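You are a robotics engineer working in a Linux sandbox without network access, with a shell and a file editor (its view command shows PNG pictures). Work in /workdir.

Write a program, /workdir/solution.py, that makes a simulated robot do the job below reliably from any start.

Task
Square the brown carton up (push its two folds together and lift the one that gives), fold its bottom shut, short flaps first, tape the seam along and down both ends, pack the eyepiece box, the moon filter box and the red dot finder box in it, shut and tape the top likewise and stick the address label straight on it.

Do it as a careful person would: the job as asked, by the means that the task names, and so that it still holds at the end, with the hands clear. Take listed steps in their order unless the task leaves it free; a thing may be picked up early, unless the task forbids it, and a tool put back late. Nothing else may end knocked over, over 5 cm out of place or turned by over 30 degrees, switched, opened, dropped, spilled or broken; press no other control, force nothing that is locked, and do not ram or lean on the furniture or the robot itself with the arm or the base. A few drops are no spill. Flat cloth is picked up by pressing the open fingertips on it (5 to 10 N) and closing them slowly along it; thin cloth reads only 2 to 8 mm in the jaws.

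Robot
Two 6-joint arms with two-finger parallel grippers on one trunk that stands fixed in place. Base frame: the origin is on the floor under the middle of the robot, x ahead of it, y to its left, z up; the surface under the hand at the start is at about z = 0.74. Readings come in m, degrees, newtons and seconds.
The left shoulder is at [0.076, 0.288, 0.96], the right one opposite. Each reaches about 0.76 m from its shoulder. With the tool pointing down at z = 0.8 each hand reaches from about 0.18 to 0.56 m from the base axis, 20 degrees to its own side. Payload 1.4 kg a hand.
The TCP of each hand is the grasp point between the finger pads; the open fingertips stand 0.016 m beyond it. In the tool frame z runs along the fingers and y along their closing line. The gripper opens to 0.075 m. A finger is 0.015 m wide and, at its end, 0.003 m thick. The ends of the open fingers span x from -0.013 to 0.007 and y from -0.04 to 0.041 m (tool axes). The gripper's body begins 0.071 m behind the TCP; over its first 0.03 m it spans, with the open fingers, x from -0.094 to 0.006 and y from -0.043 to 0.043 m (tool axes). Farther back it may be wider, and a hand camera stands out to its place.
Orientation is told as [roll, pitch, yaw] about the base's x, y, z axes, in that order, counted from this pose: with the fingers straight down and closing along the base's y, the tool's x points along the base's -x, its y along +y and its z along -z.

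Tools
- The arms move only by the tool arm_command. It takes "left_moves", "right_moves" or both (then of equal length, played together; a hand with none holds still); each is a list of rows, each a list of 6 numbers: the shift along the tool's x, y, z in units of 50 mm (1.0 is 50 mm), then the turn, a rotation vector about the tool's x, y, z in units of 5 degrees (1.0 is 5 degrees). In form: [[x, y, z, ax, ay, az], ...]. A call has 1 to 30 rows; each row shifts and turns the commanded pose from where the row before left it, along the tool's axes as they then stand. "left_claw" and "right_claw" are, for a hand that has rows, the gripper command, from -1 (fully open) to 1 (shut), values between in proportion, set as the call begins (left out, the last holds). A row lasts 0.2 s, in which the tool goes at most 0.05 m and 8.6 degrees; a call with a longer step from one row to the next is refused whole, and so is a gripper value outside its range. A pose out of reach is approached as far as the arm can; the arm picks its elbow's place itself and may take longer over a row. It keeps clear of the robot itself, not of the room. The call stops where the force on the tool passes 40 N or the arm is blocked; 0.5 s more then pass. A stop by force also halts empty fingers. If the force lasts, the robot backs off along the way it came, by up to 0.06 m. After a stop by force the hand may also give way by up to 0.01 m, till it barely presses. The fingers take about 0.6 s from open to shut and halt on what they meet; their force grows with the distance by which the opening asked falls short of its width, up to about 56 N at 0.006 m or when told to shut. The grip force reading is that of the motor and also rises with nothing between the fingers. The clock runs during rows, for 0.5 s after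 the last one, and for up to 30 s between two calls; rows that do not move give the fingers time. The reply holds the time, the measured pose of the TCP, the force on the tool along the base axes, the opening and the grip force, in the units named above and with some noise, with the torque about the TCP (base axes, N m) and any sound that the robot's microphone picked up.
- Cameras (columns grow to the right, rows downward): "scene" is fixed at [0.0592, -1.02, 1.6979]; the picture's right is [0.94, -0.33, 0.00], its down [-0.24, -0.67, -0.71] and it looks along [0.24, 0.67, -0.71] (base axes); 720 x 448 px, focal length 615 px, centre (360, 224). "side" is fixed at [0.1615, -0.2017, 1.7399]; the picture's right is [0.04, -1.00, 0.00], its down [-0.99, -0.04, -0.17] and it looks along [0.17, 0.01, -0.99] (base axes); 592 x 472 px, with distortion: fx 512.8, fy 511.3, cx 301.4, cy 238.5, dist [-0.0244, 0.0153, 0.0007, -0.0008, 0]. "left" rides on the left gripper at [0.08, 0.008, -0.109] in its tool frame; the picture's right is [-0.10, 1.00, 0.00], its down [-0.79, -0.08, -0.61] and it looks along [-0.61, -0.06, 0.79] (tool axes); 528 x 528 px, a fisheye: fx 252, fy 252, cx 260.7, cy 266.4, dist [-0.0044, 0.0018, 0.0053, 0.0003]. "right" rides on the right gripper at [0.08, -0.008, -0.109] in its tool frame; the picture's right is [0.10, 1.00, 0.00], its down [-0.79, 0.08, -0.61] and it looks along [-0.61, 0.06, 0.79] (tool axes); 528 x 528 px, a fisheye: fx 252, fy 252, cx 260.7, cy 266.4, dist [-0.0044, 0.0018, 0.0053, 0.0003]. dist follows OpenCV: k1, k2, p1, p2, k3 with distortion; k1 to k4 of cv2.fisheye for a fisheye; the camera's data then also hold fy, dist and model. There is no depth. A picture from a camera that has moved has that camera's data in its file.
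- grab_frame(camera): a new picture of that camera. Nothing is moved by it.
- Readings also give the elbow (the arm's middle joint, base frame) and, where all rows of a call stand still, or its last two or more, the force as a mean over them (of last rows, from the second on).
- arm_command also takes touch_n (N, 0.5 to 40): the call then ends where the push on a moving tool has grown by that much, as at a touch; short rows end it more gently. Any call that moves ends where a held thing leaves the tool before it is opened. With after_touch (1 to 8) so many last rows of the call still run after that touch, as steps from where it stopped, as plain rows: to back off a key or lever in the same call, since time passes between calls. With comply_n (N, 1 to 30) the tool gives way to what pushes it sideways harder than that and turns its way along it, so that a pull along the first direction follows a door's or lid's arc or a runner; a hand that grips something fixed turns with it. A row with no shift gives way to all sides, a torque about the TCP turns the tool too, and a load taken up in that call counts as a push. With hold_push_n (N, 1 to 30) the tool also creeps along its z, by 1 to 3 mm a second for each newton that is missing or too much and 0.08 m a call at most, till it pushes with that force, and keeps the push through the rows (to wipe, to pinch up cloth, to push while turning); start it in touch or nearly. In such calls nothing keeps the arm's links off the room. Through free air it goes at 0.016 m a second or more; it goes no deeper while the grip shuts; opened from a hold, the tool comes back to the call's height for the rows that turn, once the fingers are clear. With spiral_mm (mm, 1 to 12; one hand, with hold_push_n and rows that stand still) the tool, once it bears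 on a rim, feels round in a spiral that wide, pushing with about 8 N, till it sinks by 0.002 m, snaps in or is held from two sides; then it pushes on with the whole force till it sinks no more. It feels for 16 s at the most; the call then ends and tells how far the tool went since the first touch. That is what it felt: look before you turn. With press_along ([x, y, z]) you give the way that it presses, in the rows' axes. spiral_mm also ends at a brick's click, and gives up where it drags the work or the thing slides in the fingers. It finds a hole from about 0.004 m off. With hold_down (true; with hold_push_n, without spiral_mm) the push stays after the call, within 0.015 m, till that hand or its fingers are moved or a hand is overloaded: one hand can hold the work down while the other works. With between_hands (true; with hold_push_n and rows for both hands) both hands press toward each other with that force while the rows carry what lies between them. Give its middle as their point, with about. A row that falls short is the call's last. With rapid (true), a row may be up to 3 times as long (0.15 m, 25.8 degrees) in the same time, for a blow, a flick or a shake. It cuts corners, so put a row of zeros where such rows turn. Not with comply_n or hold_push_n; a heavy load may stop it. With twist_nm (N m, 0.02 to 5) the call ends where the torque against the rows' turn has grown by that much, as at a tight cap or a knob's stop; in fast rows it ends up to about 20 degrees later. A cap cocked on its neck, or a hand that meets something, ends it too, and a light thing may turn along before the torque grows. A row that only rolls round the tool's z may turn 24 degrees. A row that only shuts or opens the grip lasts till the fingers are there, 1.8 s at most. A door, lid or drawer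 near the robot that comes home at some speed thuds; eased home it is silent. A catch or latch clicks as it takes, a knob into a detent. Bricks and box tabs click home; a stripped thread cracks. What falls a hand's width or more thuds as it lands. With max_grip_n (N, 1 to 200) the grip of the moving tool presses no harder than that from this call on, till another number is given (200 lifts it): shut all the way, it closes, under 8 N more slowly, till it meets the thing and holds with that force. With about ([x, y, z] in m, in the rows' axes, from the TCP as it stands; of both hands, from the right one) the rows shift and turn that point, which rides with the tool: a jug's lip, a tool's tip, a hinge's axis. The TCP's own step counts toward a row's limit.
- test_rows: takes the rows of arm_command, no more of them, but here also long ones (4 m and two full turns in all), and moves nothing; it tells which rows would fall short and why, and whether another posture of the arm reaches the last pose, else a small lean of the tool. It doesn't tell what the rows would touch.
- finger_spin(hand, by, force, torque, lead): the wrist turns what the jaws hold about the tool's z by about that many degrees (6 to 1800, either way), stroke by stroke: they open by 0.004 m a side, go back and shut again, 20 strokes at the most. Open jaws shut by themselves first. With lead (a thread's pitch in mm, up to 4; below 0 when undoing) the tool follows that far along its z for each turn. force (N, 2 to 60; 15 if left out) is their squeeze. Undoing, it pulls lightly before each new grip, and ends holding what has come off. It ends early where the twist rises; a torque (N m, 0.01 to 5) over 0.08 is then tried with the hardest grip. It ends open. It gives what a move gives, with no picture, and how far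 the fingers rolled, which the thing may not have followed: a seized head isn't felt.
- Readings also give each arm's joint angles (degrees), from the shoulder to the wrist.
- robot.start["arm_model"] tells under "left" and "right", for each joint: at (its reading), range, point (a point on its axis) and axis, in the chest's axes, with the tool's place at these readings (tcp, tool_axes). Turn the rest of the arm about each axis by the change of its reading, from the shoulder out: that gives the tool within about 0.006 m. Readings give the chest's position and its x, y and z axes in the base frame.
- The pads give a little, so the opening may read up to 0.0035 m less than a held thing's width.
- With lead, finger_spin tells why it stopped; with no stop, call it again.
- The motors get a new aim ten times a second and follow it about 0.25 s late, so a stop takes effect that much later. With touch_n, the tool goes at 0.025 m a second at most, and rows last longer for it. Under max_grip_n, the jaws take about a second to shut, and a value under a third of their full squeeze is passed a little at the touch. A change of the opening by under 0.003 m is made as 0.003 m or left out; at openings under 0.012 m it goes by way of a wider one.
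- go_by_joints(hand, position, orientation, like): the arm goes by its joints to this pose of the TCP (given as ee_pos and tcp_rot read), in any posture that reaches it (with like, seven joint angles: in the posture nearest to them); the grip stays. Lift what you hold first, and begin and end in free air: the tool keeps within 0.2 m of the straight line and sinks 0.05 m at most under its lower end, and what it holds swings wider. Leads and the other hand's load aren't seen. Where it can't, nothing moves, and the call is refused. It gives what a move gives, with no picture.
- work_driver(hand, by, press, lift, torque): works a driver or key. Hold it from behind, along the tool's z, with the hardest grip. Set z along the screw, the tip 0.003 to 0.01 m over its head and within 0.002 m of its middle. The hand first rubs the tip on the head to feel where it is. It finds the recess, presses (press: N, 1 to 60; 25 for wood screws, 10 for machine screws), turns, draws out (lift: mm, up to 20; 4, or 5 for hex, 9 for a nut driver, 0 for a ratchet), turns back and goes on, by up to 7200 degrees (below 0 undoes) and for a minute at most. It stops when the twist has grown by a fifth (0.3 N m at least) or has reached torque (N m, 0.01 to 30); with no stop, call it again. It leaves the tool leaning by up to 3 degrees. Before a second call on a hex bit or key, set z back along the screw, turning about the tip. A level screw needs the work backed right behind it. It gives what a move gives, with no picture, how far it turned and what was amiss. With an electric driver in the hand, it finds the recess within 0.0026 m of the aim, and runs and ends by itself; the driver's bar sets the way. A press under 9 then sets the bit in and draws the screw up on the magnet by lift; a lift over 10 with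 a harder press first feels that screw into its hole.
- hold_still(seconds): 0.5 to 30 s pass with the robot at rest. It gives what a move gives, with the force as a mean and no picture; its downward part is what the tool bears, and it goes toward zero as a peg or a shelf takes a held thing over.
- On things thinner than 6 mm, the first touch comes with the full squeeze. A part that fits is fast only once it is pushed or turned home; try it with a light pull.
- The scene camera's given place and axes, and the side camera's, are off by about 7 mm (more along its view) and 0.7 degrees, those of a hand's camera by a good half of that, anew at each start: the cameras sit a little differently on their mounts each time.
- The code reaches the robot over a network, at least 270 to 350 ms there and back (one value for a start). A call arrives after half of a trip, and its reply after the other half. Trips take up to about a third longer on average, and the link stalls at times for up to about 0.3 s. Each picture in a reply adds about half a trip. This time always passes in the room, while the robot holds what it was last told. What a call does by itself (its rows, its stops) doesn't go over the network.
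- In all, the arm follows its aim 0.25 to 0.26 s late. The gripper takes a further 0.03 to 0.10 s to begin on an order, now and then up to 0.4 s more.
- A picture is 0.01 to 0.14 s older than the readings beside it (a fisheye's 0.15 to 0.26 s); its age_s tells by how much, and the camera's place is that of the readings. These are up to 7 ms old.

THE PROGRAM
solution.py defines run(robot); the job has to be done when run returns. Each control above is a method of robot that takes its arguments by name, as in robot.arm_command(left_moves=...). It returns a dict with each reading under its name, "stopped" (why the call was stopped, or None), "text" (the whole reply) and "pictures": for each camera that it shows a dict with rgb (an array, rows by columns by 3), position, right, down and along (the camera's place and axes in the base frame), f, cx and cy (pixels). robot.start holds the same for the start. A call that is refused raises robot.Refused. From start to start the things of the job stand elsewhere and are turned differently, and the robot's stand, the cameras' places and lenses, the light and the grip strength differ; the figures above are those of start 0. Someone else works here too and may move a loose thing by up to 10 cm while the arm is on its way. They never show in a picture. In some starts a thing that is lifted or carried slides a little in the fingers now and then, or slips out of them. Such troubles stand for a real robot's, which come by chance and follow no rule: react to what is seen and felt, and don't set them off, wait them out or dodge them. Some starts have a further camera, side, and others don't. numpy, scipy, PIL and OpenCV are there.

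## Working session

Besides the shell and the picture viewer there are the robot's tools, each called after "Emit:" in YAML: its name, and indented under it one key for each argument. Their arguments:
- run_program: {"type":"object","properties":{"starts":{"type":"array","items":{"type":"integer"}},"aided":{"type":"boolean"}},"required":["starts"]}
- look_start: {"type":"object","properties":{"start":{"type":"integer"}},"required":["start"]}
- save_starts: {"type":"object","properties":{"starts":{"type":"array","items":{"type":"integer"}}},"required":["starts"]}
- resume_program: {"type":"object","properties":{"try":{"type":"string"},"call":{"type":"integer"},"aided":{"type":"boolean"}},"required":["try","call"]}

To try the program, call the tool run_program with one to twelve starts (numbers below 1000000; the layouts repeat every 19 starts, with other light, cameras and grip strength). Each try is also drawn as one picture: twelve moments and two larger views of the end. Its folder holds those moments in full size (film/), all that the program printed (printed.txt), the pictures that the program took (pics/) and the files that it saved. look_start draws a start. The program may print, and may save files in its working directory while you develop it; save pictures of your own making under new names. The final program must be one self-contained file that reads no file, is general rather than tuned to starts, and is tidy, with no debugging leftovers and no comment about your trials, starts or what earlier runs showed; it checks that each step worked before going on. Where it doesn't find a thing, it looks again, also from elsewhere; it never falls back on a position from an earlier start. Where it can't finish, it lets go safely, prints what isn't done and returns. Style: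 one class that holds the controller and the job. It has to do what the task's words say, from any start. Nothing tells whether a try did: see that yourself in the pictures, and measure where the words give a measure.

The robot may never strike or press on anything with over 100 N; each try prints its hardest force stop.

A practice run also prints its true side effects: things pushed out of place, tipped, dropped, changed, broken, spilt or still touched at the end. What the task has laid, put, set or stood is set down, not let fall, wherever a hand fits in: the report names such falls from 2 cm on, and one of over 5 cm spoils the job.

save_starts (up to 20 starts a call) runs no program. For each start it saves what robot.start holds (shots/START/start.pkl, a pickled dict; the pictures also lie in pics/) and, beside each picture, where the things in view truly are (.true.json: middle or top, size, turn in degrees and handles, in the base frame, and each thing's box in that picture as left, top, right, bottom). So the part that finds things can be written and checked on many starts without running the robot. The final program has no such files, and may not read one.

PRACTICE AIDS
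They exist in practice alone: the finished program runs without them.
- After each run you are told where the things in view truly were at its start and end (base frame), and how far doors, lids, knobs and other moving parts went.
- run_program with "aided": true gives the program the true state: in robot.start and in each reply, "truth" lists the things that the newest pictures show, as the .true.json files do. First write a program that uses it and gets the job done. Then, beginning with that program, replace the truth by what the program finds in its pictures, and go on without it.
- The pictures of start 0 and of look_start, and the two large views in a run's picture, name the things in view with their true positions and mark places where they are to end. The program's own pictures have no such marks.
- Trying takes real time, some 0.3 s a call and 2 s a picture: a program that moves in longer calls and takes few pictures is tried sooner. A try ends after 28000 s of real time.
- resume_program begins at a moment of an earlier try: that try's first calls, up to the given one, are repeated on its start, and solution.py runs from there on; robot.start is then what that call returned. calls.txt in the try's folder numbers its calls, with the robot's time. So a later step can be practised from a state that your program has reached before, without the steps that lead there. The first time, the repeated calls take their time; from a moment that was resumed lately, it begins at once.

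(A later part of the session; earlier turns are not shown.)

Emit:
run_program:
  starts: [171,172,173,175,176,178,179,180,183,184,187,188]
  aided: true

```text
start 171: the program ran to its end; ended at 1216 s after 662 calls; force stops 0; side effects: none; picture: runs/081_start171/film.png
truly, at the start (base frame, m): brown carton middle [0.328, -0.199, 0.742], turned -67.0 degrees; eyepiece box middle [0.395, 0.116, 0.771], turned -128.0 degrees; brown carton inside top [0.287, -0.217, 0.818], turned -67.0 degrees; moon filter box middle [0.352, 0.061, 0.761], turned -128.0 degrees; red dot finder box middle [0.309, 0.006, 0.769], turned -128.0 degrees; address label middle [0.515, 0.108, 0.815], turned -92.0 degrees; brown carton front bottom flap middle [0.246, -0.235, 0.742], turned to 0.0 degrees (shut 90.0, open 0.0); brown carton left bottom flap middle [0.238, -0.206, 0.748], turned to 0.0 degrees (shut 90.0, open 0.0); brown carton left wall middle [0.316, -0.172, 0.748], turned to 2.0 degrees (shut 90.0, open 0.0); goods board middle [0.352, 0.061, 0.744], turned -128.0 degrees; brown carton back bottom flap middle [0.306, -0.372, 0.751], turned to 0.0 degrees (shut 90.0, open 0.0); brown carton back wall middle [0.388, -0.337, 0.751], turned to 178.0 degrees (shut 90.0, open 0.0); brown carton right bottom flap middle [0.322, -0.398, 0.744], turned to -0.0 degrees (shut 90.0, open 0.0); brown carton left top flap middle [0.394, -0.138, 0.748], turned to 0.0 degrees (shut 90.0, open 0.0); brown carton front top flap middle [0.409, -0.164, 0.742], turned to 0.0 degrees (shut 90.0, open 0.0); brown carton back top flap middle [0.469, -0.302, 0.751], turned to 0.0 degrees (shut 90.0, open 0.0)
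truly, at the end (base frame, m): brown carton middle [0.487, -0.115, 0.792], turned -44.0 degrees; brown carton inside top [0.435, -0.17, 0.748], turned -44.0 degrees; moon filter box middle [0.518, -0.183, 0.76], turned 141.0 degrees; red dot finder box middle [0.466, -0.176, 0.783], turned 150.0 degrees; address label middle [0.418, -0.18, 0.845], turned -134.0 degrees; brown carton back top flap middle [0.413, -0.203, 0.843], turned to 90.2 degrees (shut 90.0, open 0.0); red tape gun middle [0.399, -0.506, 0.769], turned -4.0 degrees; brown carton back wall middle [0.386, -0.23, 0.792], turned to 92.5 degrees (shut 90.0, open 0.0); brown carton right top flap middle [0.486, -0.221, 0.839], turned to 89.9 degrees (shut 90.0, open 0.0); brown carton right wall middle [0.514, -0.246, 0.792], turned to 87.5 degrees (shut 90.0, open 0.0); brown carton left top flap middle [0.388, -0.124, 0.838], turned to 91.5 degrees (shut 90.0, open 0.0); goods board middle [0.352, 0.061, 0.744], turned -128.0 degrees; brown carton front top flap middle [0.461, -0.142, 0.843], turned to 90.2 degrees (shut 90.0, open 0.0); label feeder middle [0.541, 0.107, 0.777], turned -91.0 degrees; brown carton back bottom flap middle [0.413, -0.203, 0.742], turned to 90.0 degrees (shut 90.0, open 0.0); brown carton left wall middle [0.359, -0.099, 0.792], turned to 87.5 degrees (shut 90.0, open 0.0)
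truly, parts that move: brown carton front bottom flap turns from 90 (shut) to 0 (open) degrees: 0 at the start, -10.5 to 90.4 on the way, 90 at the end; brown carton left bottom flap turns from 90 (shut) to 0 (open) degrees: 0 at the start, -0.7 to 150 on the way, 89.7 at the end; brown carton left wall turns from 90 (shut) to 0 (open) degrees: 2 at the start, 2 to 135 on the way, 87.5 at the end; brown carton back bottom flap turns from 90 (shut) to 0 (open) degrees: 0 at the start, -5.8 to 90.3 on the way, 90 at the end; brown carton back wall turns from 90 (shut) to 0 (open) degrees: 178 at the start, 45 to 178 on the way, 92.5 at the end; brown carton right bottom flap turns from 90 (shut) to 0 (open) degrees: -0 at the start, -0 to 149.8 on the way, 89.7 at the end; brown carton left top flap turns from 90 (shut) to 0 (open) degrees: 0 at the start, 0 to 156 on the way, 91.5 at the end; brown carton front top flap turns from 90 (shut) to 0 (open) degrees: 0 at the start, -2.5 to 90.3 on the way, 90.2 at the end
Trying to fold the short bottom flaps: a place is out of reach.
   at 116
  label sc0.91 skew -0.4 at 7,19,53 true skew 0.0 z845,845
stage 17 calls 662 cpu 139 wall 1458

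start 172: the program ran to its end; ended at 1239 s after 658 calls; force stops 3, the hardest at 40 N; side effects: drive yellow lead was pushed out of place; picture: runs/081_start172/film.png
truly, at the start (base frame, m): brown carton middle [0.409, -0.209, 0.742], turned -77.0 degrees; eyepiece box middle [0.487, 0.023, 0.771], turned 121.0 degrees; brown carton inside top [0.366, -0.219, 0.818], turned -77.0 degrees; moon filter box middle [0.451, 0.083, 0.761], turned 121.0 degrees; red dot finder box middle [0.415, 0.143, 0.769], turned 121.0 degrees; address label middle [0.626, 0.132, 0.815], turned -101.0 degrees; brown carton left bottom flap middle [0.32, -0.199, 0.748], turned to 0.0 degrees (shut 90.0, open 0.0); brown carton front bottom flap middle [0.323, -0.229, 0.742], turned to 0.0 degrees (shut 90.0, open 0.0); brown carton left wall middle [0.403, -0.18, 0.748], turned to 2.0 degrees (shut 90.0, open 0.0); goods board middle [0.451, 0.083, 0.744], turned 121.0 degrees; brown carton left top flap middle [0.485, -0.161, 0.748], turned to 0.0 degrees (shut 90.0, open 0.0); brown carton back bottom flap middle [0.356, -0.375, 0.751], turned to 0.0 degrees (shut 90.0, open 0.0); brown carton front top flap middle [0.496, -0.19, 0.742], turned to 0.0 degrees (shut 90.0, open 0.0); brown carton back wall middle [0.443, -0.356, 0.751], turned to 178.0 degrees (shut 90.0, open 0.0); brown carton right bottom flap middle [0.366, -0.404, 0.744], turned to -0.0 degrees (shut 90.0, open 0.0); brown carton right wall middle [0.449, -0.385, 0.744], turned to 2.0 degrees (shut 90.0, open 0.0)
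truly, at the end (base frame, m): brown carton middle [0.476, -0.074, 0.792], turned -26.0 degrees; eyepiece box middle [0.428, -0.163, 0.766], turned -24.0 degrees; brown carton inside top [0.443, -0.143, 0.748], turned -26.0 degrees; moon filter box middle [0.477, -0.212, 0.76], turned 150.0 degrees; red dot finder box middle [0.423, 0.155, 0.769], turned 118.0 degrees; address label middle [0.626, 0.132, 0.815], turned -101.0 degrees; goods board middle [0.451, 0.083, 0.744], turned 121.0 degrees; brown carton front top flap middle [0.477, -0.073, 0.881], turned to -1.5 degrees (shut 90.0, open 0.0); brown carton left top flap middle [0.35, -0.098, 0.877], turned to 0.0 degrees (shut 90.0, open 0.0); brown carton left wall middle [0.35, -0.098, 0.792], turned to 87.4 degrees (shut 90.0, open 0.0); brown carton left bottom flap middle [0.385, -0.113, 0.746], turned to 89.9 degrees (shut 90.0, open 0.0); label feeder middle [0.651, 0.127, 0.777], turned -101.0 degrees; brown carton front bottom flap middle [0.46, -0.108, 0.742], turned to 90.2 degrees (shut 90.0, open 0.0); brown carton back top flap middle [0.416, -0.214, 0.881], turned to 1.2 degrees (shut 90.0, open 0.0); brown carton back bottom flap middle [0.432, -0.181, 0.742], turned to 90.0 degrees (shut 90.0, open 0.0); brown carton back wall middle [0.415, -0.215, 0.792], turned to 92.6 degrees (shut 90.0, open 0.0)
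truly, parts that move: brown carton left bottom flap turns from 90 (shut) to 0 (open) degrees: 0 at the start, -0.5 to 151.8 on the way, 89.9 at the end; brown carton front bottom flap turns from 90 (shut) to 0 (open) degrees: 0 at the start, -3.6 to 90.4 on the way, 90.2 at the end; brown carton left wall turns from 90 (shut) to 0 (open) degrees: 2 at the start, 2 to 135 on the way, 87.4 at the end; brown carton left top flap turns from 90 (shut) to 0 (open) degrees: 0 at the start, 0 to 0 on the way, 0 at the end; brown carton back bottom flap turns from 90 (shut) to 0 (open) degrees: 0 at the start, -5.6 to 90.3 on the way, 90 at the end; brown carton front top flap turns from 90 (shut) to 0 (open) degrees: 0 at the start, -3 to 2.5 on the way, -1.5 at the end; brown carton back wall turns from 90 (shut) to 0 (open) degrees: 178 at the start, 45 to 178 on the way, 92.6 at the end; brown carton right bottom flap turns from 90 (shut) to 0 (open) degrees: -0 at the start, -0 to 147.9 on the way, 89.9 at the end
Trying to square the carton up: the carton could not be squared.
   at 96
Trying to pack the moon filter box: the moon filter box does not show in the carton.
   at 433
Trying to pack the red dot finder box: a place is out of reach.
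   at 471
Trying to pack the red dot finder box: a place is out of reach.
   at 501
Trying to pack the red dot finder box: a place is out of reach.
   at 536
Trying to pack the red dot finder box: a place is out of reach.
   at 571
Trying to pack the red dot finder box: a place is out of reach.
   at 602
Trying to pack the red dot finder box: there is no place where the hands can get at the work.
   at 626
Trying to pack the red dot finder box: there is no place where the hands can get at the work.
   at 650
UNFINISHED 10 pack the red dot finder box
stage 9 calls 658 cpu 172 wall 1436

start 173: the program ran to its end; ended at 1076 s after 602 calls; force stops 0; side effects: none; picture: runs/081_start173/film.png
truly, at the start (base frame, m): brown carton middle [0.363, -0.044, 0.742], turned -88.0 degrees; eyepiece box middle [0.427, 0.162, 0.771], turned 168.0 degrees; brown carton inside top [0.318, -0.045, 0.818], turned -88.0 degrees; moon filter box middle [0.359, 0.176, 0.761], turned 168.0 degrees; red dot finder box middle [0.29, 0.19, 0.769], turned 168.0 degrees; address label middle [0.543, 0.245, 0.815], turned -101.0 degrees; goods board middle [0.359, 0.176, 0.744], turned 168.0 degrees; brown carton back bottom flap middle [0.278, -0.197, 0.751], turned to 0.0 degrees (shut 90.0, open 0.0); brown carton front bottom flap middle [0.274, -0.047, 0.742], turned to 0.0 degrees (shut 90.0, open 0.0); brown carton left bottom flap middle [0.277, -0.016, 0.748], turned to 0.0 degrees (shut 90.0, open 0.0); brown carton back wall middle [0.367, -0.194, 0.751], turned to 178.0 degrees (shut 90.0, open 0.0); brown carton left wall middle [0.362, -0.014, 0.748], turned to 2.0 degrees (shut 90.0, open 0.0); brown carton right bottom flap middle [0.283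, -0.227, 0.744], turned to -0.0 degrees (shut 90.0, open 0.0); label feeder middle [0.568, 0.241, 0.777], turned -101.0 degrees; brown carton right wall middle [0.368, -0.224, 0.744], turned to 2.0 degrees (shut 90.0, open 0.0); brown carton back top flap middle [0.456, -0.191, 0.751], turned to 0.0 degrees (shut 90.0, open 0.0)
truly, at the end (base frame, m): brown carton middle [0.432, -0.06, 0.792], turned -66.0 degrees; eyepiece box middle [0.386, -0.07, 0.765], turned 114.0 degrees; moon filter box middle [0.426, -0.118, 0.76], turned 117.0 degrees; red dot finder box middle [0.376, -0.078, 0.807], turned 115.0 degrees; address label middle [0.382, -0.079, 0.845], turned -156.0 degrees; red tape gun middle [0.387, -0.429, 0.769], turned -6.0 degrees; goods board middle [0.358, 0.176, 0.744], turned 168.0 degrees; brown carton right top flap middle [0.39, -0.15, 0.839], turned to 90.0 degrees (shut 90.0, open 0.0); brown carton left wall middle [0.318, 0.01, 0.792], turned to 92.2 degrees (shut 90.0, open 0.0); brown carton left top flap middle [0.332, -0.025, 0.837], turned to 93.4 degrees (shut 90.0, open 0.0); brown carton right wall middle [0.403, -0.186, 0.792], turned to 92.2 degrees (shut 90.0, open 0.0); label feeder middle [0.568, 0.241, 0.777], turned -101.0 degrees; brown carton back top flap middle [0.324, -0.101, 0.843], turned to 90.1 degrees (shut 90.0, open 0.0); brown carton back wall middle [0.289, -0.116, 0.792], turned to 87.8 degrees (shut 90.0, open 0.0); brown carton front top flap middle [0.397, -0.075, 0.843], turned to 90.3 degrees (shut 90.0, open 0.0); brown carton left bottom flap middle [0.332, -0.025, 0.745], turned to 89.7 degrees (shut 90.0, open 0.0)
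truly, parts that move: brown carton back bottom flap turns from 90 (shut) to 0 (open) degrees: 0 at the start, -5.3 to 90.3 on the way, 90 at the end; brown carton front bottom flap turns from 90 (shut) to 0 (open) degrees: 0 at the start, -5 to 90.3 on the way, 90 at the end; brown carton left bottom flap turns from 90 (shut) to 0 (open) degrees: 0 at the start, -0.1 to 145.2 on the way, 89.7 at the end; brown carton back wall turns from 90 (shut) to 0 (open) degrees: 178 at the start, 45 to 178 on the way, 87.8 at the end; brown carton left wall turns from 90 (shut) to 0 (open) degrees: 2 at the start, 2 to 135 on the way, 92.2 at the end; brown carton right bottom flap turns from 90 (shut) to 0 (open) degrees: -0 at the start, -0 to 146 on the way, 89.7 at the end; brown carton right wall turns from 90 (shut) to 0 (open) degrees: 2 at the start, 2 to 135 on the way, 92.2 at the end; brown carton back top flap turns from 90 (shut) to 0 (open) degrees: 0 at the start, -0.9 to 90.4 on the way, 90.1 at the end
  label sc0.92 skew 0.8 at -2,-23,53 true skew 0.0 z845,845
stage 17 calls 602 cpu 117 wall 1407

start 175: the program ran to its end; ended at 1032 s after 582 calls; force stops 1, the hardest at 40 N; side effects: none; picture: runs/081_start175/film.png
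truly, at the start (base frame, m): brown carton middle [0.44, -0.12, 0.742], turned -90.0 degrees; eyepiece box middle [0.439, 0.325, 0.771], turned -99.0 degrees; brown carton inside top [0.395, -0.12, 0.818], turned -90.0 degrees; moon filter box middle [0.428, 0.256, 0.761], turned -99.0 degrees; red dot finder box middle [0.417, 0.187, 0.769], turned -99.0 degrees; address label middle [0.564, 0.16, 0.815], turned -90.0 degrees; brown carton left bottom flap middle [0.355, -0.09, 0.748], turned to 0.0 degrees (shut 90.0, open 0.0); brown carton front bottom flap middle [0.351, -0.12, 0.742], turned to 0.0 degrees (shut 90.0, open 0.0); brown carton back bottom flap middle [0.351, -0.27, 0.751], turned to 0.0 degrees (shut 90.0, open 0.0); brown carton left wall middle [0.44, -0.09, 0.748], turned to 2.0 degrees (shut 90.0, open 0.0); brown carton right bottom flap middle [0.355, -0.3, 0.744], turned to -0.0 degrees (shut 90.0, open 0.0); brown carton back wall middle [0.44, -0.27, 0.751], turned to 178.0 degrees (shut 90.0, open 0.0); brown carton right wall middle [0.44, -0.3, 0.744], turned to 2.0 degrees (shut 90.0, open 0.0); brown carton left top flap middle [0.525, -0.09, 0.748], turned to 0.0 degrees (shut 90.0, open 0.0); brown carton front top flap middle [0.529, -0.12, 0.742], turned to 0.0 degrees (shut 90.0, open 0.0); goods board middle [0.428, 0.256, 0.744], turned -99.0 degrees
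truly, at the end (base frame, m): brown carton middle [0.437, -0.032, 0.792], turned -50.0 degrees; eyepiece box middle [0.388, -0.058, 0.767], turned 129.0 degrees; brown carton inside top [0.379, -0.081, 0.748], turned -50.0 degrees; moon filter box middle [0.437, -0.09, 0.76], turned 130.0 degrees; red dot finder box middle [0.383, -0.07, 0.809], turned 129.0 degrees; address label middle [0.39, -0.057, 0.845], turned -141.0 degrees; goods board middle [0.428, 0.256, 0.744], turned -99.0 degrees; red tape gun middle [0.459, -0.44, 0.769], turned 0.0 degrees; brown carton right top flap middle [0.422, -0.132, 0.839], turned to 90.0 degrees (shut 90.0, open 0.0); brown carton left top flap middle [0.333, -0.028, 0.836], turned to 95.1 degrees (shut 90.0, open 0.0); brown carton left wall middle [0.309, 0.002, 0.792], turned to 91.1 degrees (shut 90.0, open 0.0); brown carton back top flap middle [0.347, -0.104, 0.843], turned to 90.2 degrees (shut 90.0, open 0.0); brown carton right wall middle [0.446, -0.162, 0.792], turned to 91.1 degrees (shut 90.0, open 0.0); brown carton back wall middle [0.318, -0.128, 0.792], turned to 88.9 degrees (shut 90.0, open 0.0); brown carton front top flap middle [0.408, -0.056, 0.843], turned to 90.3 degrees (shut 90.0, open 0.0); label feeder middle [0.59, 0.16, 0.777], turned -90.0 degrees
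truly, parts that move: brown carton left bottom flap turns from 90 (shut) to 0 (open) degrees: 0 at the start, 0 to 151.3 on the way, 89.7 at the end; brown carton front bottom flap turns from 90 (shut) to 0 (open) degrees: 0 at the start, -3.4 to 90.4 on the way, 90 at the end; brown carton back bottom flap turns from 90 (shut) to 0 (open) degrees: 0 at the start, -6.2 to 90.4 on the way, 90 at the end; brown carton left wall turns from 90 (shut) to 0 (open) degrees: 2 at the start, 2 to 134.3 on the way, 91.1 at the end; brown carton right bottom flap turns from 90 (shut) to 0 (open) degrees: -0 at the start, -0 to 143.9 on the way, 89.7 at the end; brown carton back wall turns from 90 (shut) to 0 (open) degrees: 178 at the start, 45.7 to 178 on the way, 88.9 at the end; brown carton right wall turns from 90 (shut) to 0 (open) degrees: 2 at the start, 2 to 134.3 on the way, 91.1 at the end; brown carton left top flap turns from 90 (shut) to 0 (open) degrees: 0 at the start, 0 to 157.6 on the way, 95.1 at the end
  label sc0.93 skew -1.0 at 7,-23,53 true skew -1.0 z845,845
stage 17 calls 582 cpu 117 wall 1338

start 176: the program ran to its end; ended at 1130 s after 617 calls; force stops 0; side effects: none; picture: runs/081_start176/film.png
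truly, at the start (base frame, m): brown carton middle [0.406, -0.152, 0.742], turned -72.0 degrees; eyepiece box middle [0.453, 0.121, 0.771], turned 122.0 degrees; brown carton inside top [0.363, -0.166, 0.819], turned -72.0 degrees; moon filter box middle [0.416, 0.18, 0.761], turned 122.0 degrees; red dot finder box middle [0.379, 0.239, 0.769], turned 122.0 degrees; address label middle [0.59, 0.117, 0.815], turned -75.0 degrees; brown carton left bottom flap middle [0.316, -0.15, 0.748], turned to 0.0 degrees (shut 90.0, open 0.0); brown carton front bottom flap middle [0.321, -0.179, 0.742], turned to -0.0 degrees (shut 90.0, open 0.0); brown carton left wall middle [0.396, -0.123, 0.748], turned to 2.0 degrees (shut 90.0, open 0.0); brown carton back bottom flap middle [0.368, -0.322, 0.751], turned to 0.0 degrees (shut 90.0, open 0.0); brown carton back wall middle [0.452, -0.295, 0.751], turned to 178.0 degrees (shut 90.0, open 0.0); brown carton left top flap middle [0.477, -0.097, 0.748], turned to 0.0 degrees (shut 90.0, open 0.0); brown carton front top flap middle [0.49, -0.125, 0.742], turned to -0.0 degrees (shut 90.0, open 0.0); brown carton right bottom flap middle [0.381, -0.349, 0.744], turned to -0.0 degrees (shut 90.0, open 0.0); goods board middle [0.416, 0.18, 0.744], turned 122.0 degrees; brown carton right wall middle [0.461, -0.323, 0.744], turned to 2.0 degrees (shut 90.0, open 0.0)
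truly, at the end (base frame, m): brown carton middle [0.452, -0.01, 0.792], turned -34.0 degrees; brown carton inside top [0.409, -0.073, 0.748], turned -34.0 degrees; moon filter box middle [0.423, -0.132, 0.76], turned 145.0 degrees; red dot finder box middle [0.401, -0.08, 0.809], turned 144.0 degrees; address label middle [0.388, -0.091, 0.845], turned -125.0 degrees; goods board middle [0.416, 0.18, 0.744], turned 122.0 degrees; red tape gun middle [0.456, -0.509, 0.769], turned 9.0 degrees; brown carton left top flap middle [0.35, -0.034, 0.839], turned to 90.7 degrees (shut 90.0, open 0.0); brown carton back top flap middle [0.384, -0.103, 0.843], turned to 90.2 degrees (shut 90.0, open 0.0); brown carton left wall middle [0.319, -0.012, 0.792], turned to 91.3 degrees (shut 90.0, open 0.0); brown carton back wall middle [0.363, -0.135, 0.792], turned to 88.7 degrees (shut 90.0, open 0.0); brown carton front top flap middle [0.431, -0.041, 0.843], turned to 90.3 degrees (shut 90.0, open 0.0); brown carton right top flap middle [0.465, -0.11, 0.839], turned to 90.0 degrees (shut 90.0, open 0.0); brown carton right wall middle [0.496, -0.132, 0.792], turned to 91.3 degrees (shut 90.0, open 0.0); label feeder middle [0.615, 0.123, 0.777], turned -75.0 degrees; brown carton left bottom flap middle [0.35, -0.034, 0.745], turned to 89.7 degrees (shut 90.0, open 0.0)
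truly, parts that move: brown carton left bottom flap turns from 90 (shut) to 0 (open) degrees: 0 at the start, 0 to 150.9 on the way, 89.7 at the end; brown carton front bottom flap turns from 90 (shut) to 0 (open) degrees: -0 at the start, -3.8 to 90.4 on the way, 90 at the end; brown carton left wall turns from 90 (shut) to 0 (open) degrees: 2 at the start, 2 to 135 on the way, 91.3 at the end; brown carton back bottom flap turns from 90 (shut) to 0 (open) degrees: 0 at the start, -5.7 to 90.4 on the way, 90 at the end; brown carton back wall turns from 90 (shut) to 0 (open) degrees: 178 at the start, 45 to 178 on the way, 88.7 at the end; brown carton left top flap turns from 90 (shut) to 0 (open) degrees: 0 at the start, -0.3 to 150.1 on the way, 90.7 at the end; brown carton front top flap turns from 90 (shut) to 0 (open) degrees: -0 at the start, -3 to 90.3 on the way, 90.3 at the end; brown carton right bottom flap turns from 90 (shut) to 0 (open) degrees: -0 at the start, -0 to 146.9 on the way, 89.7 at the end
Trying to pack the moon filter box: the moon filter box does not show in the carton.
   at 318
Trying to tape the top: the gun has turned in the fingers.
   at 473
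  label sc0.91 skew -0.5 at 6,25,53 true skew -1.0 z845,845
stage 17 calls 617 cpu 139 wall 1400

start 178: the program ran to its end; ended at 1209 s after 640 calls; force stops 0; side effects: none; picture: runs/081_start178/film.png
truly, at the start (base frame, m): brown carton middle [0.497, -0.099, 0.742], turned -75.0 degrees; eyepiece box middle [0.462, 0.297, 0.771], turned -101.0 degrees; brown carton inside top [0.454, -0.11, 0.818], turned -75.0 degrees; moon filter box middle [0.449, 0.228, 0.761], turned -101.0 degrees; red dot finder box middle [0.436, 0.159, 0.769], turned -101.0 degrees; address label middle [0.611, 0.139, 0.815], turned -60.0 degrees; goods board middle [0.449, 0.228, 0.744], turned -101.0 degrees; brown carton left bottom flap middle [0.407, -0.092, 0.748], turned to 0.0 degrees (shut 90.0, open 0.0); brown carton front bottom flap middle [0.411, -0.122, 0.742], turned to 0.0 degrees (shut 90.0, open 0.0); brown carton left wall middle [0.489, -0.07, 0.748], turned to 2.0 degrees (shut 90.0, open 0.0); label feeder middle [0.633, 0.152, 0.777], turned -60.0 degrees; brown carton back bottom flap middle [0.449, -0.267, 0.751], turned to 0.0 degrees (shut 90.0, open 0.0); brown carton right bottom flap middle [0.461, -0.295, 0.744], turned to -0.0 degrees (shut 90.0, open 0.0); brown carton left top flap middle [0.571, -0.048, 0.748], turned to 0.0 degrees (shut 90.0, open 0.0); brown carton back wall middle [0.535, -0.244, 0.751], turned to 178.0 degrees (shut 90.0, open 0.0); brown carton front top flap middle [0.583, -0.076, 0.742], turned to 0.0 degrees (shut 90.0, open 0.0)
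truly, at the end (base frame, m): brown carton middle [0.519, -0.051, 0.792], turned -43.0 degrees; eyepiece box middle [0.476, -0.085, 0.767], turned 139.0 degrees; brown carton inside top [0.467, -0.107, 0.748], turned -43.0 degrees; moon filter box middle [0.533, -0.111, 0.76], turned 136.0 degrees; red dot finder box middle [0.475, -0.102, 0.809], turned 138.0 degrees; address label middle [0.443, -0.125, 0.845], turned -135.0 degrees; goods board middle [0.449, 0.228, 0.744], turned -101.0 degrees; brown carton back top flap middle [0.445, -0.139, 0.843], turned to 90.2 degrees (shut 90.0, open 0.0); brown carton back wall middle [0.419, -0.167, 0.792], turned to 92.4 degrees (shut 90.0, open 0.0); brown carton right top flap middle [0.518, -0.157, 0.839], turned to 89.9 degrees (shut 90.0, open 0.0); red tape gun middle [0.561, -0.517, 0.769], turned -2.0 degrees; brown carton left top flap middle [0.42, -0.061, 0.839], turned to 89.9 degrees (shut 90.0, open 0.0); brown carton left wall middle [0.391, -0.036, 0.792], turned to 87.6 degrees (shut 90.0, open 0.0); brown carton right wall middle [0.547, -0.182, 0.792], turned to 87.6 degrees (shut 90.0, open 0.0); brown carton back bottom flap middle [0.445, -0.139, 0.742], turned to 90.0 degrees (shut 90.0, open 0.0); brown carton front top flap middle [0.493, -0.079, 0.843], turned to 90.2 degrees (shut 90.0, open 0.0)
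truly, parts that move: brown carton left bottom flap turns from 90 (shut) to 0 (open) degrees: 0 at the start, 0 to 153.7 on the way, 89.7 at the end; brown carton front bottom flap turns from 90 (shut) to 0 (open) degrees: 0 at the start, -1.9 to 90.4 on the way, 90 at the end; brown carton left wall turns from 90 (shut) to 0 (open) degrees: 2 at the start, 2 to 135 on the way, 87.6 at the end; brown carton back bottom flap turns from 90 (shut) to 0 (open) degrees: 0 at the start, -5.2 to 90.3 on the way, 90 at the end; brown carton right bottom flap turns from 90 (shut) to 0 (open) degrees: -0 at the start, -0 to 146.4 on the way, 89.7 at the end; brown carton left top flap turns from 90 (shut) to 0 (open) degrees: 0 at the start, 0 to 147.4 on the way, 89.9 at the end; brown carton back wall turns from 90 (shut) to 0 (open) degrees: 178 at the start, 45 to 178 on the way, 92.4 at the end; brown carton front top flap turns from 90 (shut) to 0 (open) degrees: 0 at the start, -2.8 to 90.3 on the way, 90.2 at the end
Trying to fold the long bottom flaps: a flap is not folded far enough.
   at 148
  label sc0.78 skew -1.8 at 11,32,53 true skew -2.0 z845,845
stage 17 calls 640 cpu 165 wall 1477

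start 179: the program ran to its end; ended at 1202 s after 637 calls; force stops 1, the hardest at 40 N; side effects: none; picture: runs/081_start179/film.png
truly, at the start (base frame, m): brown carton middle [0.44, -0.17, 0.742], turned -90.0 degrees; eyepiece box middle [0.428, 0.209, 0.771], turned 180.0 degrees; brown carton inside top [0.395, -0.17, 0.818], turned -90.0 degrees; moon filter box middle [0.358, 0.209, 0.761], turned 180.0 degrees; red dot finder box middle [0.288, 0.209, 0.769], turned -180.0 degrees; address label middle [0.564, 0.11, 0.815], turned -90.0 degrees; brown carton left bottom flap middle [0.355, -0.14, 0.748], turned to 0.0 degrees (shut 90.0, open 0.0); brown carton front bottom flap middle [0.351, -0.17, 0.742], turned to 0.0 degrees (shut 90.0, open 0.0); brown carton left wall middle [0.44, -0.14, 0.748], turned to 2.0 degrees (shut 90.0, open 0.0); brown carton back bottom flap middle [0.351, -0.32, 0.751], turned to 0.0 degrees (shut 90.0, open 0.0); brown carton back wall middle [0.44, -0.32, 0.751], turned to 178.0 degrees (shut 90.0, open 0.0); brown carton left top flap middle [0.525, -0.14, 0.748], turned to 0.0 degrees (shut 90.0, open 0.0); brown carton right bottom flap middle [0.355, -0.35, 0.744], turned to -0.0 degrees (shut 90.0, open 0.0); brown carton front top flap middle [0.529, -0.17, 0.742], turned to 0.0 degrees (shut 90.0, open 0.0); goods board middle [0.358, 0.209, 0.744], turned 180.0 degrees; brown carton right wall middle [0.44, -0.35, 0.744], turned to 2.0 degrees (shut 90.0, open 0.0)
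truly, at the end (base frame, m): brown carton middle [0.436, -0.028, 0.792], turned -49.0 degrees; eyepiece box middle [0.394, -0.057, 0.765], turned -47.0 degrees; brown carton inside top [0.377, -0.078, 0.748], turned -49.0 degrees; moon filter box middle [0.441, -0.094, 0.76], turned 129.0 degrees; red dot finder box middle [0.393, -0.067, 0.807], turned 129.0 degrees; address label middle [0.397, -0.056, 0.845], turned -139.0 degrees; goods board middle [0.358, 0.209, 0.744], turned -180.0 degrees; red tape gun middle [0.468, -0.488, 0.769], turned -1.0 degrees; brown carton left top flap middle [0.336, -0.027, 0.839], turned to 90.7 degrees (shut 90.0, open 0.0); brown carton left wall middle [0.31, 0.0, 0.792], turned to 87.4 degrees (shut 90.0, open 0.0); brown carton right top flap middle [0.423, -0.134, 0.839], turned to 90.0 degrees (shut 90.0, open 0.0); brown carton back top flap middle [0.352, -0.108, 0.843], turned to 90.1 degrees (shut 90.0, open 0.0); brown carton front top flap middle [0.407, -0.053, 0.843], turned to 90.3 degrees (shut 90.0, open 0.0); brown carton back wall middle [0.323, -0.133, 0.792], turned to 92.6 degrees (shut 90.0, open 0.0); brown carton right wall middle [0.449, -0.162, 0.792], turned to 87.4 degrees (shut 90.0, open 0.0); label feeder middle [0.59, 0.11, 0.777], turned -90.0 degrees
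truly, parts that move: brown carton left bottom flap turns from 90 (shut) to 0 (open) degrees: 0 at the start, 0 to 149.3 on the way, 89.7 at the end; brown carton front bottom flap turns from 90 (shut) to 0 (open) degrees: 0 at the start, -6.4 to 90.3 on the way, 90 at the end; brown carton left wall turns from 90 (shut) to 0 (open) degrees: 2 at the start, 2 to 135 on the way, 87.4 at the end; brown carton back bottom flap turns from 90 (shut) to 0 (open) degrees: 0 at the start, -5.6 to 90.3 on the way, 90 at the end; brown carton back wall turns from 90 (shut) to 0 (open) degrees: 178 at the start, 45 to 178 on the way, 92.6 at the end; brown carton left top flap turns from 90 (shut) to 0 (open) degrees: 0 at the start, 0 to 149.8 on the way, 90.7 at the end; brown carton right bottom flap turns from 90 (shut) to 0 (open) degrees: -0 at the start, -0 to 143.7 on the way, 89.7 at the end; brown carton front top flap turns from 90 (shut) to 0 (open) degrees: 0 at the start, -2.6 to 90.3 on the way, 90.3 at the end
Trying to pack the eyepiece box: the eyepiece box slipped out of the fingers.
   at 310
  label sc0.81 skew -0.0 at 7,-29,53 true skew 0.0 z845,845
stage 17 calls 637 cpu 128 wall 1523

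start 180: the program ran to its end; ended at 1125 s after 631 calls; force stops 0; side effects: none; picture: runs/081_start180/film.png
truly, at the start (base frame, m): brown carton middle [0.384, -0.15, 0.742], turned -79.0 degrees; eyepiece box middle [0.359, 0.24, 0.771], turned -53.0 degrees; brown carton inside top [0.34, -0.158, 0.818], turned -79.0 degrees; moon filter box middle [0.401, 0.184, 0.761], turned -53.0 degrees; red dot finder box middle [0.443, 0.129, 0.769], turned -53.0 degrees; address label middle [0.596, 0.121, 0.815], turned -103.0 degrees; goods board middle [0.401, 0.184, 0.744], turned -53.0 degrees; brown carton left bottom flap middle [0.295, -0.136, 0.748], turned to 0.0 degrees (shut 90.0, open 0.0); brown carton front bottom flap middle [0.297, -0.166, 0.742], turned to 0.0 degrees (shut 90.0, open 0.0); brown carton left wall middle [0.379, -0.12, 0.748], turned to 2.0 degrees (shut 90.0, open 0.0); brown carton back bottom flap middle [0.325, -0.313, 0.751], turned to 0.0 degrees (shut 90.0, open 0.0); brown carton left top flap middle [0.462, -0.104, 0.748], turned to 0.0 degrees (shut 90.0, open 0.0); brown carton back wall middle [0.412, -0.297, 0.751], turned to 178.0 degrees (shut 90.0, open 0.0); brown carton front top flap middle [0.472, -0.133, 0.742], turned to 0.0 degrees (shut 90.0, open 0.0); brown carton right bottom flap middle [0.334, -0.342, 0.744], turned to -0.0 degrees (shut 90.0, open 0.0); brown carton right wall middle [0.417, -0.327, 0.744], turned to 2.0 degrees (shut 90.0, open 0.0)
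truly, at the end (base frame, m): brown carton middle [0.425, 0.018, 0.792], turned -48.0 degrees; eyepiece box middle [0.345, -0.04, 0.767], turned -51.0 degrees; brown carton inside top [0.368, -0.034, 0.748], turned -48.0 degrees; moon filter box middle [0.363, -0.093, 0.76], turned -49.0 degrees; red dot finder box middle [0.354, -0.032, 0.809], turned -48.0 degrees; address label middle [0.377, -0.015, 0.845], turned -138.0 degrees; red tape gun middle [0.438, -0.474, 0.769], turned -4.0 degrees; goods board middle [0.401, 0.184, 0.744], turned -53.0 degrees; brown carton left top flap middle [0.321, 0.018, 0.838], turned to 91.6 degrees (shut 90.0, open 0.0); brown carton left wall middle [0.295, 0.047, 0.792], turned to 90.9 degrees (shut 90.0, open 0.0); brown carton front top flap middle [0.396, -0.008, 0.843], turned to 90.3 degrees (shut 90.0, open 0.0); brown carton back top flap middle [0.337, -0.058, 0.843], turned to 90.1 degrees (shut 90.0, open 0.0); brown carton left bottom flap middle [0.321, 0.018, 0.745], turned to 89.7 degrees (shut 90.0, open 0.0); brown carton right wall middle [0.438, -0.112, 0.792], turned to 90.9 degrees (shut 90.0, open 0.0); brown carton back wall middle [0.309, -0.083, 0.792], turned to 89.1 degrees (shut 90.0, open 0.0); brown carton front bottom flap middle [0.396, -0.008, 0.742], turned to 90.0 degrees (shut 90.0, open 0.0)
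truly, parts that move: brown carton left bottom flap turns from 90 (shut) to 0 (open) degrees: 0 at the start, -0.1 to 149.1 on the way, 89.7 at the end; brown carton front bottom flap turns from 90 (shut) to 0 (open) degrees: 0 at the start, -1.5 to 90.3 on the way, 90 at the end; brown carton left wall turns from 90 (shut) to 0 (open) degrees: 2 at the start, 2 to 135 on the way, 90.9 at the end; brown carton back bottom flap turns from 90 (shut) to 0 (open) degrees: 0 at the start, -9.6 to 90.3 on the way, 90 at the end; brown carton left top flap turns from 90 (shut) to 0 (open) degrees: 0 at the start, -0.6 to 152 on the way, 91.6 at the end; brown carton back wall turns from 90 (shut) to 0 (open) degrees: 178 at the start, 45 to 178 on the way, 89.1 at the end; brown carton front top flap turns from 90 (shut) to 0 (open) degrees: 0 at the start, -2.6 to 90.4 on the way, 90.3 at the end; brown carton right bottom flap turns from 90 (shut) to 0 (open) degrees: -0 at the start, -0 to 147 on the way, 89.7 at the end
Trying to pack the eyepiece box: the eyepiece box does not show in the carton.
   at 293
Trying to pack the moon filter box: the moon filter box does not show in the carton.
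   at 333
Trying to fold the short top flaps: no free way was found for the hands.
   at 433
  label sc0.92 skew 0.5 at 5,-21,53 true skew 0.0 z845,845
stage 17 calls 631 cpu 135 wall 1405

start 183: the program ran to its end; ended at 1092 s after 580 calls; force stops 1, the hardest at 40 N; side effects: none; picture: runs/081_start183/film.png
truly, at the start (base frame, m): brown carton middle [0.366, -0.108, 0.742], turned -74.0 degrees; eyepiece box middle [0.433, 0.285, 0.771], turned -84.0 degrees; brown carton inside top [0.323, -0.12, 0.818], turned -74.0 degrees; moon filter box middle [0.441, 0.215, 0.761], turned -84.0 degrees; red dot finder box middle [0.449, 0.145, 0.769], turned -84.0 degrees; address label middle [0.587, 0.248, 0.815], turned -96.0 degrees; brown carton left bottom flap middle [0.276, -0.101, 0.748], turned to 0.0 degrees (shut 90.0, open 0.0); goods board middle [0.441, 0.215, 0.744], turned -84.0 degrees; brown carton front bottom flap middle [0.28, -0.131, 0.742], turned to 0.0 degrees (shut 90.0, open 0.0); brown carton left wall middle [0.358, -0.079, 0.748], turned to 2.0 degrees (shut 90.0, open 0.0); brown carton left top flap middle [0.44, -0.056, 0.748], turned to 0.0 degrees (shut 90.0, open 0.0); brown carton back bottom flap middle [0.321, -0.276, 0.751], turned to 0.0 degrees (shut 90.0, open 0.0); brown carton front top flap middle [0.451, -0.084, 0.742], turned to 0.0 degrees (shut 90.0, open 0.0); brown carton back wall middle [0.406, -0.252, 0.751], turned to 178.0 degrees (shut 90.0, open 0.0); label feeder middle [0.613, 0.245, 0.777], turned -96.0 degrees; brown carton right bottom flap middle [0.332, -0.304, 0.744], turned to -0.0 degrees (shut 90.0, open 0.0)
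truly, at the end (base frame, m): brown carton middle [0.445, -0.043, 0.792], turned -53.0 degrees; eyepiece box middle [0.395, -0.066, 0.767], turned 126.0 degrees; moon filter box middle [0.445, -0.1, 0.76], turned 126.0 degrees; red dot finder box middle [0.392, -0.075, 0.809], turned 126.0 degrees; address label middle [0.398, -0.071, 0.846], turned -145.0 degrees; red tape gun middle [0.458, -0.406, 0.769], turned -2.0 degrees; goods board middle [0.441, 0.215, 0.744], turned -84.0 degrees; brown carton right top flap middle [0.424, -0.142, 0.839], turned to 90.0 degrees (shut 90.0, open 0.0); brown carton left top flap middle [0.34, -0.034, 0.839], turned to 90.7 degrees (shut 90.0, open 0.0); brown carton back top flap middle [0.35, -0.11, 0.843], turned to 90.1 degrees (shut 90.0, open 0.0); brown carton right wall middle [0.446, -0.173, 0.792], turned to 91.5 degrees (shut 90.0, open 0.0); brown carton left wall middle [0.318, -0.003, 0.792], turned to 91.5 degrees (shut 90.0, open 0.0); brown carton back wall middle [0.32, -0.133, 0.792], turned to 88.5 degrees (shut 90.0, open 0.0); brown carton front top flap middle [0.414, -0.066, 0.843], turned to 90.3 degrees (shut 90.0, open 0.0); label feeder middle [0.613, 0.245, 0.777], turned -96.0 degrees; brown carton left bottom flap middle [0.34, -0.034, 0.745], turned to 89.7 degrees (shut 90.0, open 0.0)
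truly, parts that move: brown carton left bottom flap turns from 90 (shut) to 0 (open) degrees: 0 at the start, 0 to 153 on the way, 89.7 at the end; brown carton front bottom flap turns from 90 (shut) to 0 (open) degrees: 0 at the start, -5.6 to 90.3 on the way, 90 at the end; brown carton left wall turns from 90 (shut) to 0 (open) degrees: 2 at the start, 2 to 134.7 on the way, 91.5 at the end; brown carton left top flap turns from 90 (shut) to 0 (open) degrees: 0 at the start, 0 to 150.6 on the way, 90.7 at the end; brown carton back bottom flap turns from 90 (shut) to 0 (open) degrees: 0 at the start, -9.3 to 90.4 on the way, 90 at the end; brown carton front top flap turns from 90 (shut) to 0 (open) degrees: 0 at the start, -3 to 90.3 on the way, 90.3 at the end; brown carton back wall turns from 90 (shut) to 0 (open) degrees: 178 at the start, 45.3 to 178 on the way, 88.5 at the end; brown carton right bottom flap turns from 90 (shut) to 0 (open) degrees: -0 at the start, -0 to 144.3 on the way, 89.7 at the end
  label sc0.90 skew -1.4 at 3,-21,53 true skew -2.0 z844,847
stage 17 calls 580 cpu 141 wall 1402

start 184: the program ran to its end; ended at 1125 s after 609 calls; force stops 0; side effects: none; picture: runs/081_start184/film.png
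truly, at the start (base frame, m): eyepiece box middle [0.452, 0.251, 0.771], turned -148.0 degrees; brown carton inside top [0.395, -0.17, 0.818], turned -90.0 degrees; moon filter box middle [0.393, 0.213, 0.761], turned -148.0 degrees; red dot finder box middle [0.334, 0.176, 0.769], turned -148.0 degrees; address label middle [0.564, 0.11, 0.815], turned -90.0 degrees; brown carton left bottom flap middle [0.355, -0.14, 0.748], turned to 0.0 degrees (shut 90.0, open 0.0); brown carton front bottom flap middle [0.351, -0.17, 0.742], turned to 0.0 degrees (shut 90.0, open 0.0); brown carton left wall middle [0.44, -0.14, 0.748], turned to 2.0 degrees (shut 90.0, open 0.0); brown carton back bottom flap middle [0.351, -0.32, 0.751], turned to 0.0 degrees (shut 90.0, open 0.0); brown carton left top flap middle [0.525, -0.14, 0.748], turned to 0.0 degrees (shut 90.0, open 0.0); brown carton front top flap middle [0.529, -0.17, 0.742], turned to 0.0 degrees (shut 90.0, open 0.0); brown carton back wall middle [0.44, -0.32, 0.751], turned to 178.0 degrees (shut 90.0, open 0.0); brown carton right bottom flap middle [0.355, -0.35, 0.744], turned to -0.0 degrees (shut 90.0, open 0.0); goods board middle [0.393, 0.213, 0.744], turned -148.0 degrees; brown carton right wall middle [0.44, -0.35, 0.744], turned to 2.0 degrees (shut 90.0, open 0.0); brown carton back top flap middle [0.529, -0.32, 0.751], turned to 0.0 degrees (shut 90.0, open 0.0)
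truly, at the end (base frame, m): brown carton middle [0.439, -0.045, 0.792], turned -55.0 degrees; eyepiece box middle [0.387, -0.065, 0.767], turned 124.0 degrees; brown carton inside top [0.376, -0.088, 0.748], turned -55.0 degrees; moon filter box middle [0.432, -0.106, 0.76], turned 122.0 degrees; red dot finder box middle [0.382, -0.075, 0.809], turned 126.0 degrees; address label middle [0.388, -0.067, 0.845], turned -145.0 degrees; goods board middle [0.393, 0.213, 0.744], turned -148.0 degrees; red tape gun middle [0.459, -0.493, 0.769], turned 0.0 degrees; brown carton right top flap middle [0.415, -0.143, 0.839], turned to 90.1 degrees (shut 90.0, open 0.0); brown carton right wall middle [0.436, -0.175, 0.792], turned to 91.0 degrees (shut 90.0, open 0.0); brown carton back top flap middle [0.343, -0.108, 0.843], turned to 90.1 degrees (shut 90.0, open 0.0); brown carton left top flap middle [0.335, -0.031, 0.838], turned to 92.0 degrees (shut 90.0, open 0.0); brown carton left wall middle [0.314, 0.0, 0.792], turned to 91.0 degrees (shut 90.0, open 0.0); brown carton back wall middle [0.312, -0.13, 0.792], turned to 89.0 degrees (shut 90.0, open 0.0); brown carton front top flap middle [0.408, -0.066, 0.843], turned to 90.3 degrees (shut 90.0, open 0.0); label feeder middle [0.59, 0.11, 0.777], turned -90.0 degrees
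truly, parts that move: brown carton left bottom flap turns from 90 (shut) to 0 (open) degrees: 0 at the start, 0 to 149.3 on the way, 89.7 at the end; brown carton front bottom flap turns from 90 (shut) to 0 (open) degrees: 0 at the start, -2.8 to 90.3 on the way, 90 at the end; brown carton left wall turns from 90 (shut) to 0 (open) degrees: 2 at the start, 2 to 135 on the way, 91 at the end; brown carton back bottom flap turns from 90 (shut) to 0 (open) degrees: 0 at the start, -10.7 to 90.3 on the way, 90 at the end; brown carton left top flap turns from 90 (shut) to 0 (open) degrees: 0 at the start, 0 to 152.7 on the way, 92 at the end; brown carton front top flap turns from 90 (shut) to 0 (open) degrees: 0 at the start, -3.1 to 90.4 on the way, 90.3 at the end; brown carton back wall turns from 90 (shut) to 0 (open) degrees: 178 at the start, 45 to 178 on the way, 89 at the end; brown carton right bottom flap turns from 90 (shut) to 0 (open) degrees: -0 at the start, -0 to 146.2 on the way, 89.7 at the end
  label sc0.92 skew 0.7 at 8,-21,53 true skew 0.0 z845,846
stage 17 calls 609 cpu 151 wall 1455

start 187: the program ran to its end; ended at 1107 s after 564 calls; force stops 0; side effects: none; picture: runs/081_start187/film.png
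truly, at the start (base frame, m): brown carton middle [0.425, -0.11, 0.742], turned -84.0 degrees; eyepiece box middle [0.425, 0.363, 0.771], turned -100.0 degrees; brown carton inside top [0.38, -0.114, 0.818], turned -84.0 degrees; moon filter box middle [0.413, 0.295, 0.761], turned -100.0 degrees; red dot finder box middle [0.4, 0.226, 0.769], turned -100.0 degrees; address label middle [0.566, 0.2, 0.815], turned -81.0 degrees; brown carton left bottom flap middle [0.337, -0.089, 0.748], turned to 0.0 degrees (shut 90.0, open 0.0); goods board middle [0.413, 0.295, 0.744], turned -100.0 degrees; brown carton front bottom flap middle [0.336, -0.119, 0.742], turned to 0.0 degrees (shut 90.0, open 0.0); brown carton left wall middle [0.422, -0.08, 0.748], turned to 2.0 degrees (shut 90.0, open 0.0); brown carton back bottom flap middle [0.353, -0.268, 0.751], turned to 0.0 degrees (shut 90.0, open 0.0); brown carton left top flap middle [0.506, -0.071, 0.748], turned to 0.0 degrees (shut 90.0, open 0.0); label feeder middle [0.592, 0.204, 0.777], turned -81.0 degrees; brown carton back wall middle [0.441, -0.259, 0.751], turned to 178.0 degrees (shut 90.0, open 0.0); brown carton front top flap middle [0.513, -0.1, 0.742], turned to 0.0 degrees (shut 90.0, open 0.0); brown carton back top flap middle [0.529, -0.249, 0.751], turned to 0.0 degrees (shut 90.0, open 0.0)
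truly, at the end (base frame, m): brown carton middle [0.437, -0.024, 0.792], turned -47.0 degrees; eyepiece box middle [0.393, -0.059, 0.767], turned 133.0 degrees; brown carton inside top [0.381, -0.076, 0.748], turned -47.0 degrees; moon filter box middle [0.453, -0.091, 0.76], turned 134.0 degrees; red dot finder box middle [0.393, -0.064, 0.809], turned 134.0 degrees; address label middle [0.393, -0.057, 0.845], turned -139.0 degrees; goods board middle [0.413, 0.295, 0.744], turned -100.0 degrees; red tape gun middle [0.47, -0.431, 0.769], turned -9.0 degrees; brown carton left top flap middle [0.337, -0.028, 0.838], turned to 91.4 degrees (shut 90.0, open 0.0); brown carton right top flap middle [0.429, -0.13, 0.839], turned to 89.9 degrees (shut 90.0, open 0.0); brown carton back top flap middle [0.357, -0.108, 0.843], turned to 90.0 degrees (shut 90.0, open 0.0); brown carton left wall middle [0.31, -0.001, 0.792], turned to 87.4 degrees (shut 90.0, open 0.0); brown carton back wall middle [0.329, -0.134, 0.792], turned to 92.6 degrees (shut 90.0, open 0.0); brown carton right wall middle [0.456, -0.157, 0.792], turned to 87.4 degrees (shut 90.0, open 0.0); brown carton front top flap middle [0.409, -0.05, 0.843], turned to 90.2 degrees (shut 90.0, open 0.0); label feeder middle [0.592, 0.204, 0.777], turned -81.0 degrees
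truly, parts that move: brown carton left bottom flap turns from 90 (shut) to 0 (open) degrees: 0 at the start, 0 to 150.1 on the way, 89.7 at the end; brown carton front bottom flap turns from 90 (shut) to 0 (open) degrees: 0 at the start, -3.5 to 90.3 on the way, 90 at the end; brown carton left wall turns from 90 (shut) to 0 (open) degrees: 2 at the start, 2 to 135 on the way, 87.4 at the end; brown carton back bottom flap turns from 90 (shut) to 0 (open) degrees: 0 at the start, -5.4 to 90.3 on the way, 90 at the end; brown carton left top flap turns from 90 (shut) to 0 (open) degrees: 0 at the start, 0 to 151.4 on the way, 91.4 at the end; brown carton back wall turns from 90 (shut) to 0 (open) degrees: 178 at the start, 45 to 178 on the way, 92.6 at the end; brown carton front top flap turns from 90 (shut) to 0 (open) degrees: 0 at the start, -2.7 to 90.2 on the way, 90.2 at the end; brown carton back top flap turns from 90 (shut) to 0 (open) degrees: 0 at the start, -0.3 to 90.4 on the way, 90 at the end
  label sc0.91 skew -2.7 at 8,-22,53 true skew -2.0 z845,845
stage 17 calls 564 cpu 112 wall 1279

start 188: the program ran to its end; ended at 1150 s after 625 calls; force stops 0; side effects: none; picture: runs/081_start188/film.png
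truly, at the start (base frame, m): eyepiece box middle [0.393, 0.14, 0.771], turned -153.0 degrees; brown carton inside top [0.345, -0.17, 0.818], turned -90.0 degrees; moon filter box middle [0.331, 0.108, 0.761], turned -153.0 degrees; red dot finder box middle [0.269, 0.076, 0.769], turned -153.0 degrees; address label middle [0.514, 0.11, 0.815], turned -90.0 degrees; brown carton left bottom flap middle [0.305, -0.14, 0.748], turned to 0.0 degrees (shut 90.0, open 0.0); brown carton front bottom flap middle [0.301, -0.17, 0.742], turned to 0.0 degrees (shut 90.0, open 0.0); brown carton left wall middle [0.39, -0.14, 0.748], turned to 2.0 degrees (shut 90.0, open 0.0); brown carton back bottom flap middle [0.301, -0.32, 0.751], turned to 0.0 degrees (shut 90.0, open 0.0); brown carton back wall middle [0.39, -0.32, 0.751], turned to 178.0 degrees (shut 90.0, open 0.0); brown carton left top flap middle [0.475, -0.14, 0.748], turned to 0.0 degrees (shut 90.0, open 0.0); brown carton front top flap middle [0.479, -0.17, 0.742], turned to 0.0 degrees (shut 90.0, open 0.0); brown carton right bottom flap middle [0.305, -0.35, 0.744], turned to -0.0 degrees (shut 90.0, open 0.0); brown carton right wall middle [0.39, -0.35, 0.744], turned to 2.0 degrees (shut 90.0, open 0.0); goods board middle [0.331, 0.108, 0.744], turned -153.0 degrees; brown carton back top flap middle [0.479, -0.32, 0.751], turned to 0.0 degrees (shut 90.0, open 0.0)
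truly, at the end (base frame, m): brown carton middle [0.403, -0.098, 0.792], turned -62.0 degrees; eyepiece box middle [0.364, -0.11, 0.767], turned 119.0 degrees; brown carton inside top [0.335, -0.134, 0.748], turned -62.0 degrees; moon filter box middle [0.394, -0.158, 0.76], turned 119.0 degrees; red dot finder box middle [0.345, -0.125, 0.809], turned 121.0 degrees; address label middle [0.351, -0.123, 0.846], turned -153.0 degrees; brown carton right top flap middle [0.367, -0.196, 0.839], turned to 90.1 degrees (shut 90.0, open 0.0); red tape gun middle [0.415, -0.49, 0.769], turned 0.0 degrees; brown carton right wall middle [0.385, -0.23, 0.792], turned to 88.8 degrees (shut 90.0, open 0.0); brown carton back top flap middle [0.302, -0.154, 0.843], turned to 90.1 degrees (shut 90.0, open 0.0); goods board middle [0.331, 0.108, 0.744], turned -153.0 degrees; brown carton back wall middle [0.268, -0.172, 0.792], turned to 91.2 degrees (shut 90.0, open 0.0); brown carton front top flap middle [0.369, -0.116, 0.843], turned to 89.8 degrees (shut 90.0, open 0.0); label feeder middle [0.54, 0.11, 0.777], turned -90.0 degrees; brown carton back bottom flap middle [0.302, -0.154, 0.742], turned to 90.0 degrees (shut 90.0, open 0.0); brown carton left top flap middle [0.304, -0.074, 0.838], turned to 91.0 degrees (shut 90.0, open 0.0)
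truly, parts that move: brown carton left bottom flap turns from 90 (shut) to 0 (open) degrees: 0 at the start, 0 to 153.9 on the way, 89.7 at the end; brown carton front bottom flap turns from 90 (shut) to 0 (open) degrees: 0 at the start, -3.3 to 90.5 on the way, 90 at the end; brown carton left wall turns from 90 (shut) to 0 (open) degrees: 2 at the start, 2 to 135 on the way, 88.8 at the end; brown carton back bottom flap turns from 90 (shut) to 0 (open) degrees: 0 at the start, -9.7 to 90.4 on the way, 90 at the end; brown carton back wall turns from 90 (shut) to 0 (open) degrees: 178 at the start, 45 to 178 on the way, 91.2 at the end; brown carton left top flap turns from 90 (shut) to 0 (open) degrees: 0 at the start, 0 to 150.9 on the way, 91 at the end; brown carton front top flap turns from 90 (shut) to 0 (open) degrees: 0 at the start, -2.8 to 89.8 on the way, 89.8 at the end; brown carton right bottom flap turns from 90 (shut) to 0 (open) degrees: -0 at the start, -0 to 147.3 on the way, 89.7 at the end
  label sc0.91 skew -1.2 at 4,-20,53 true skew -1.0 z845,846
stage 17 calls 625 cpu 186 wall 1521
```

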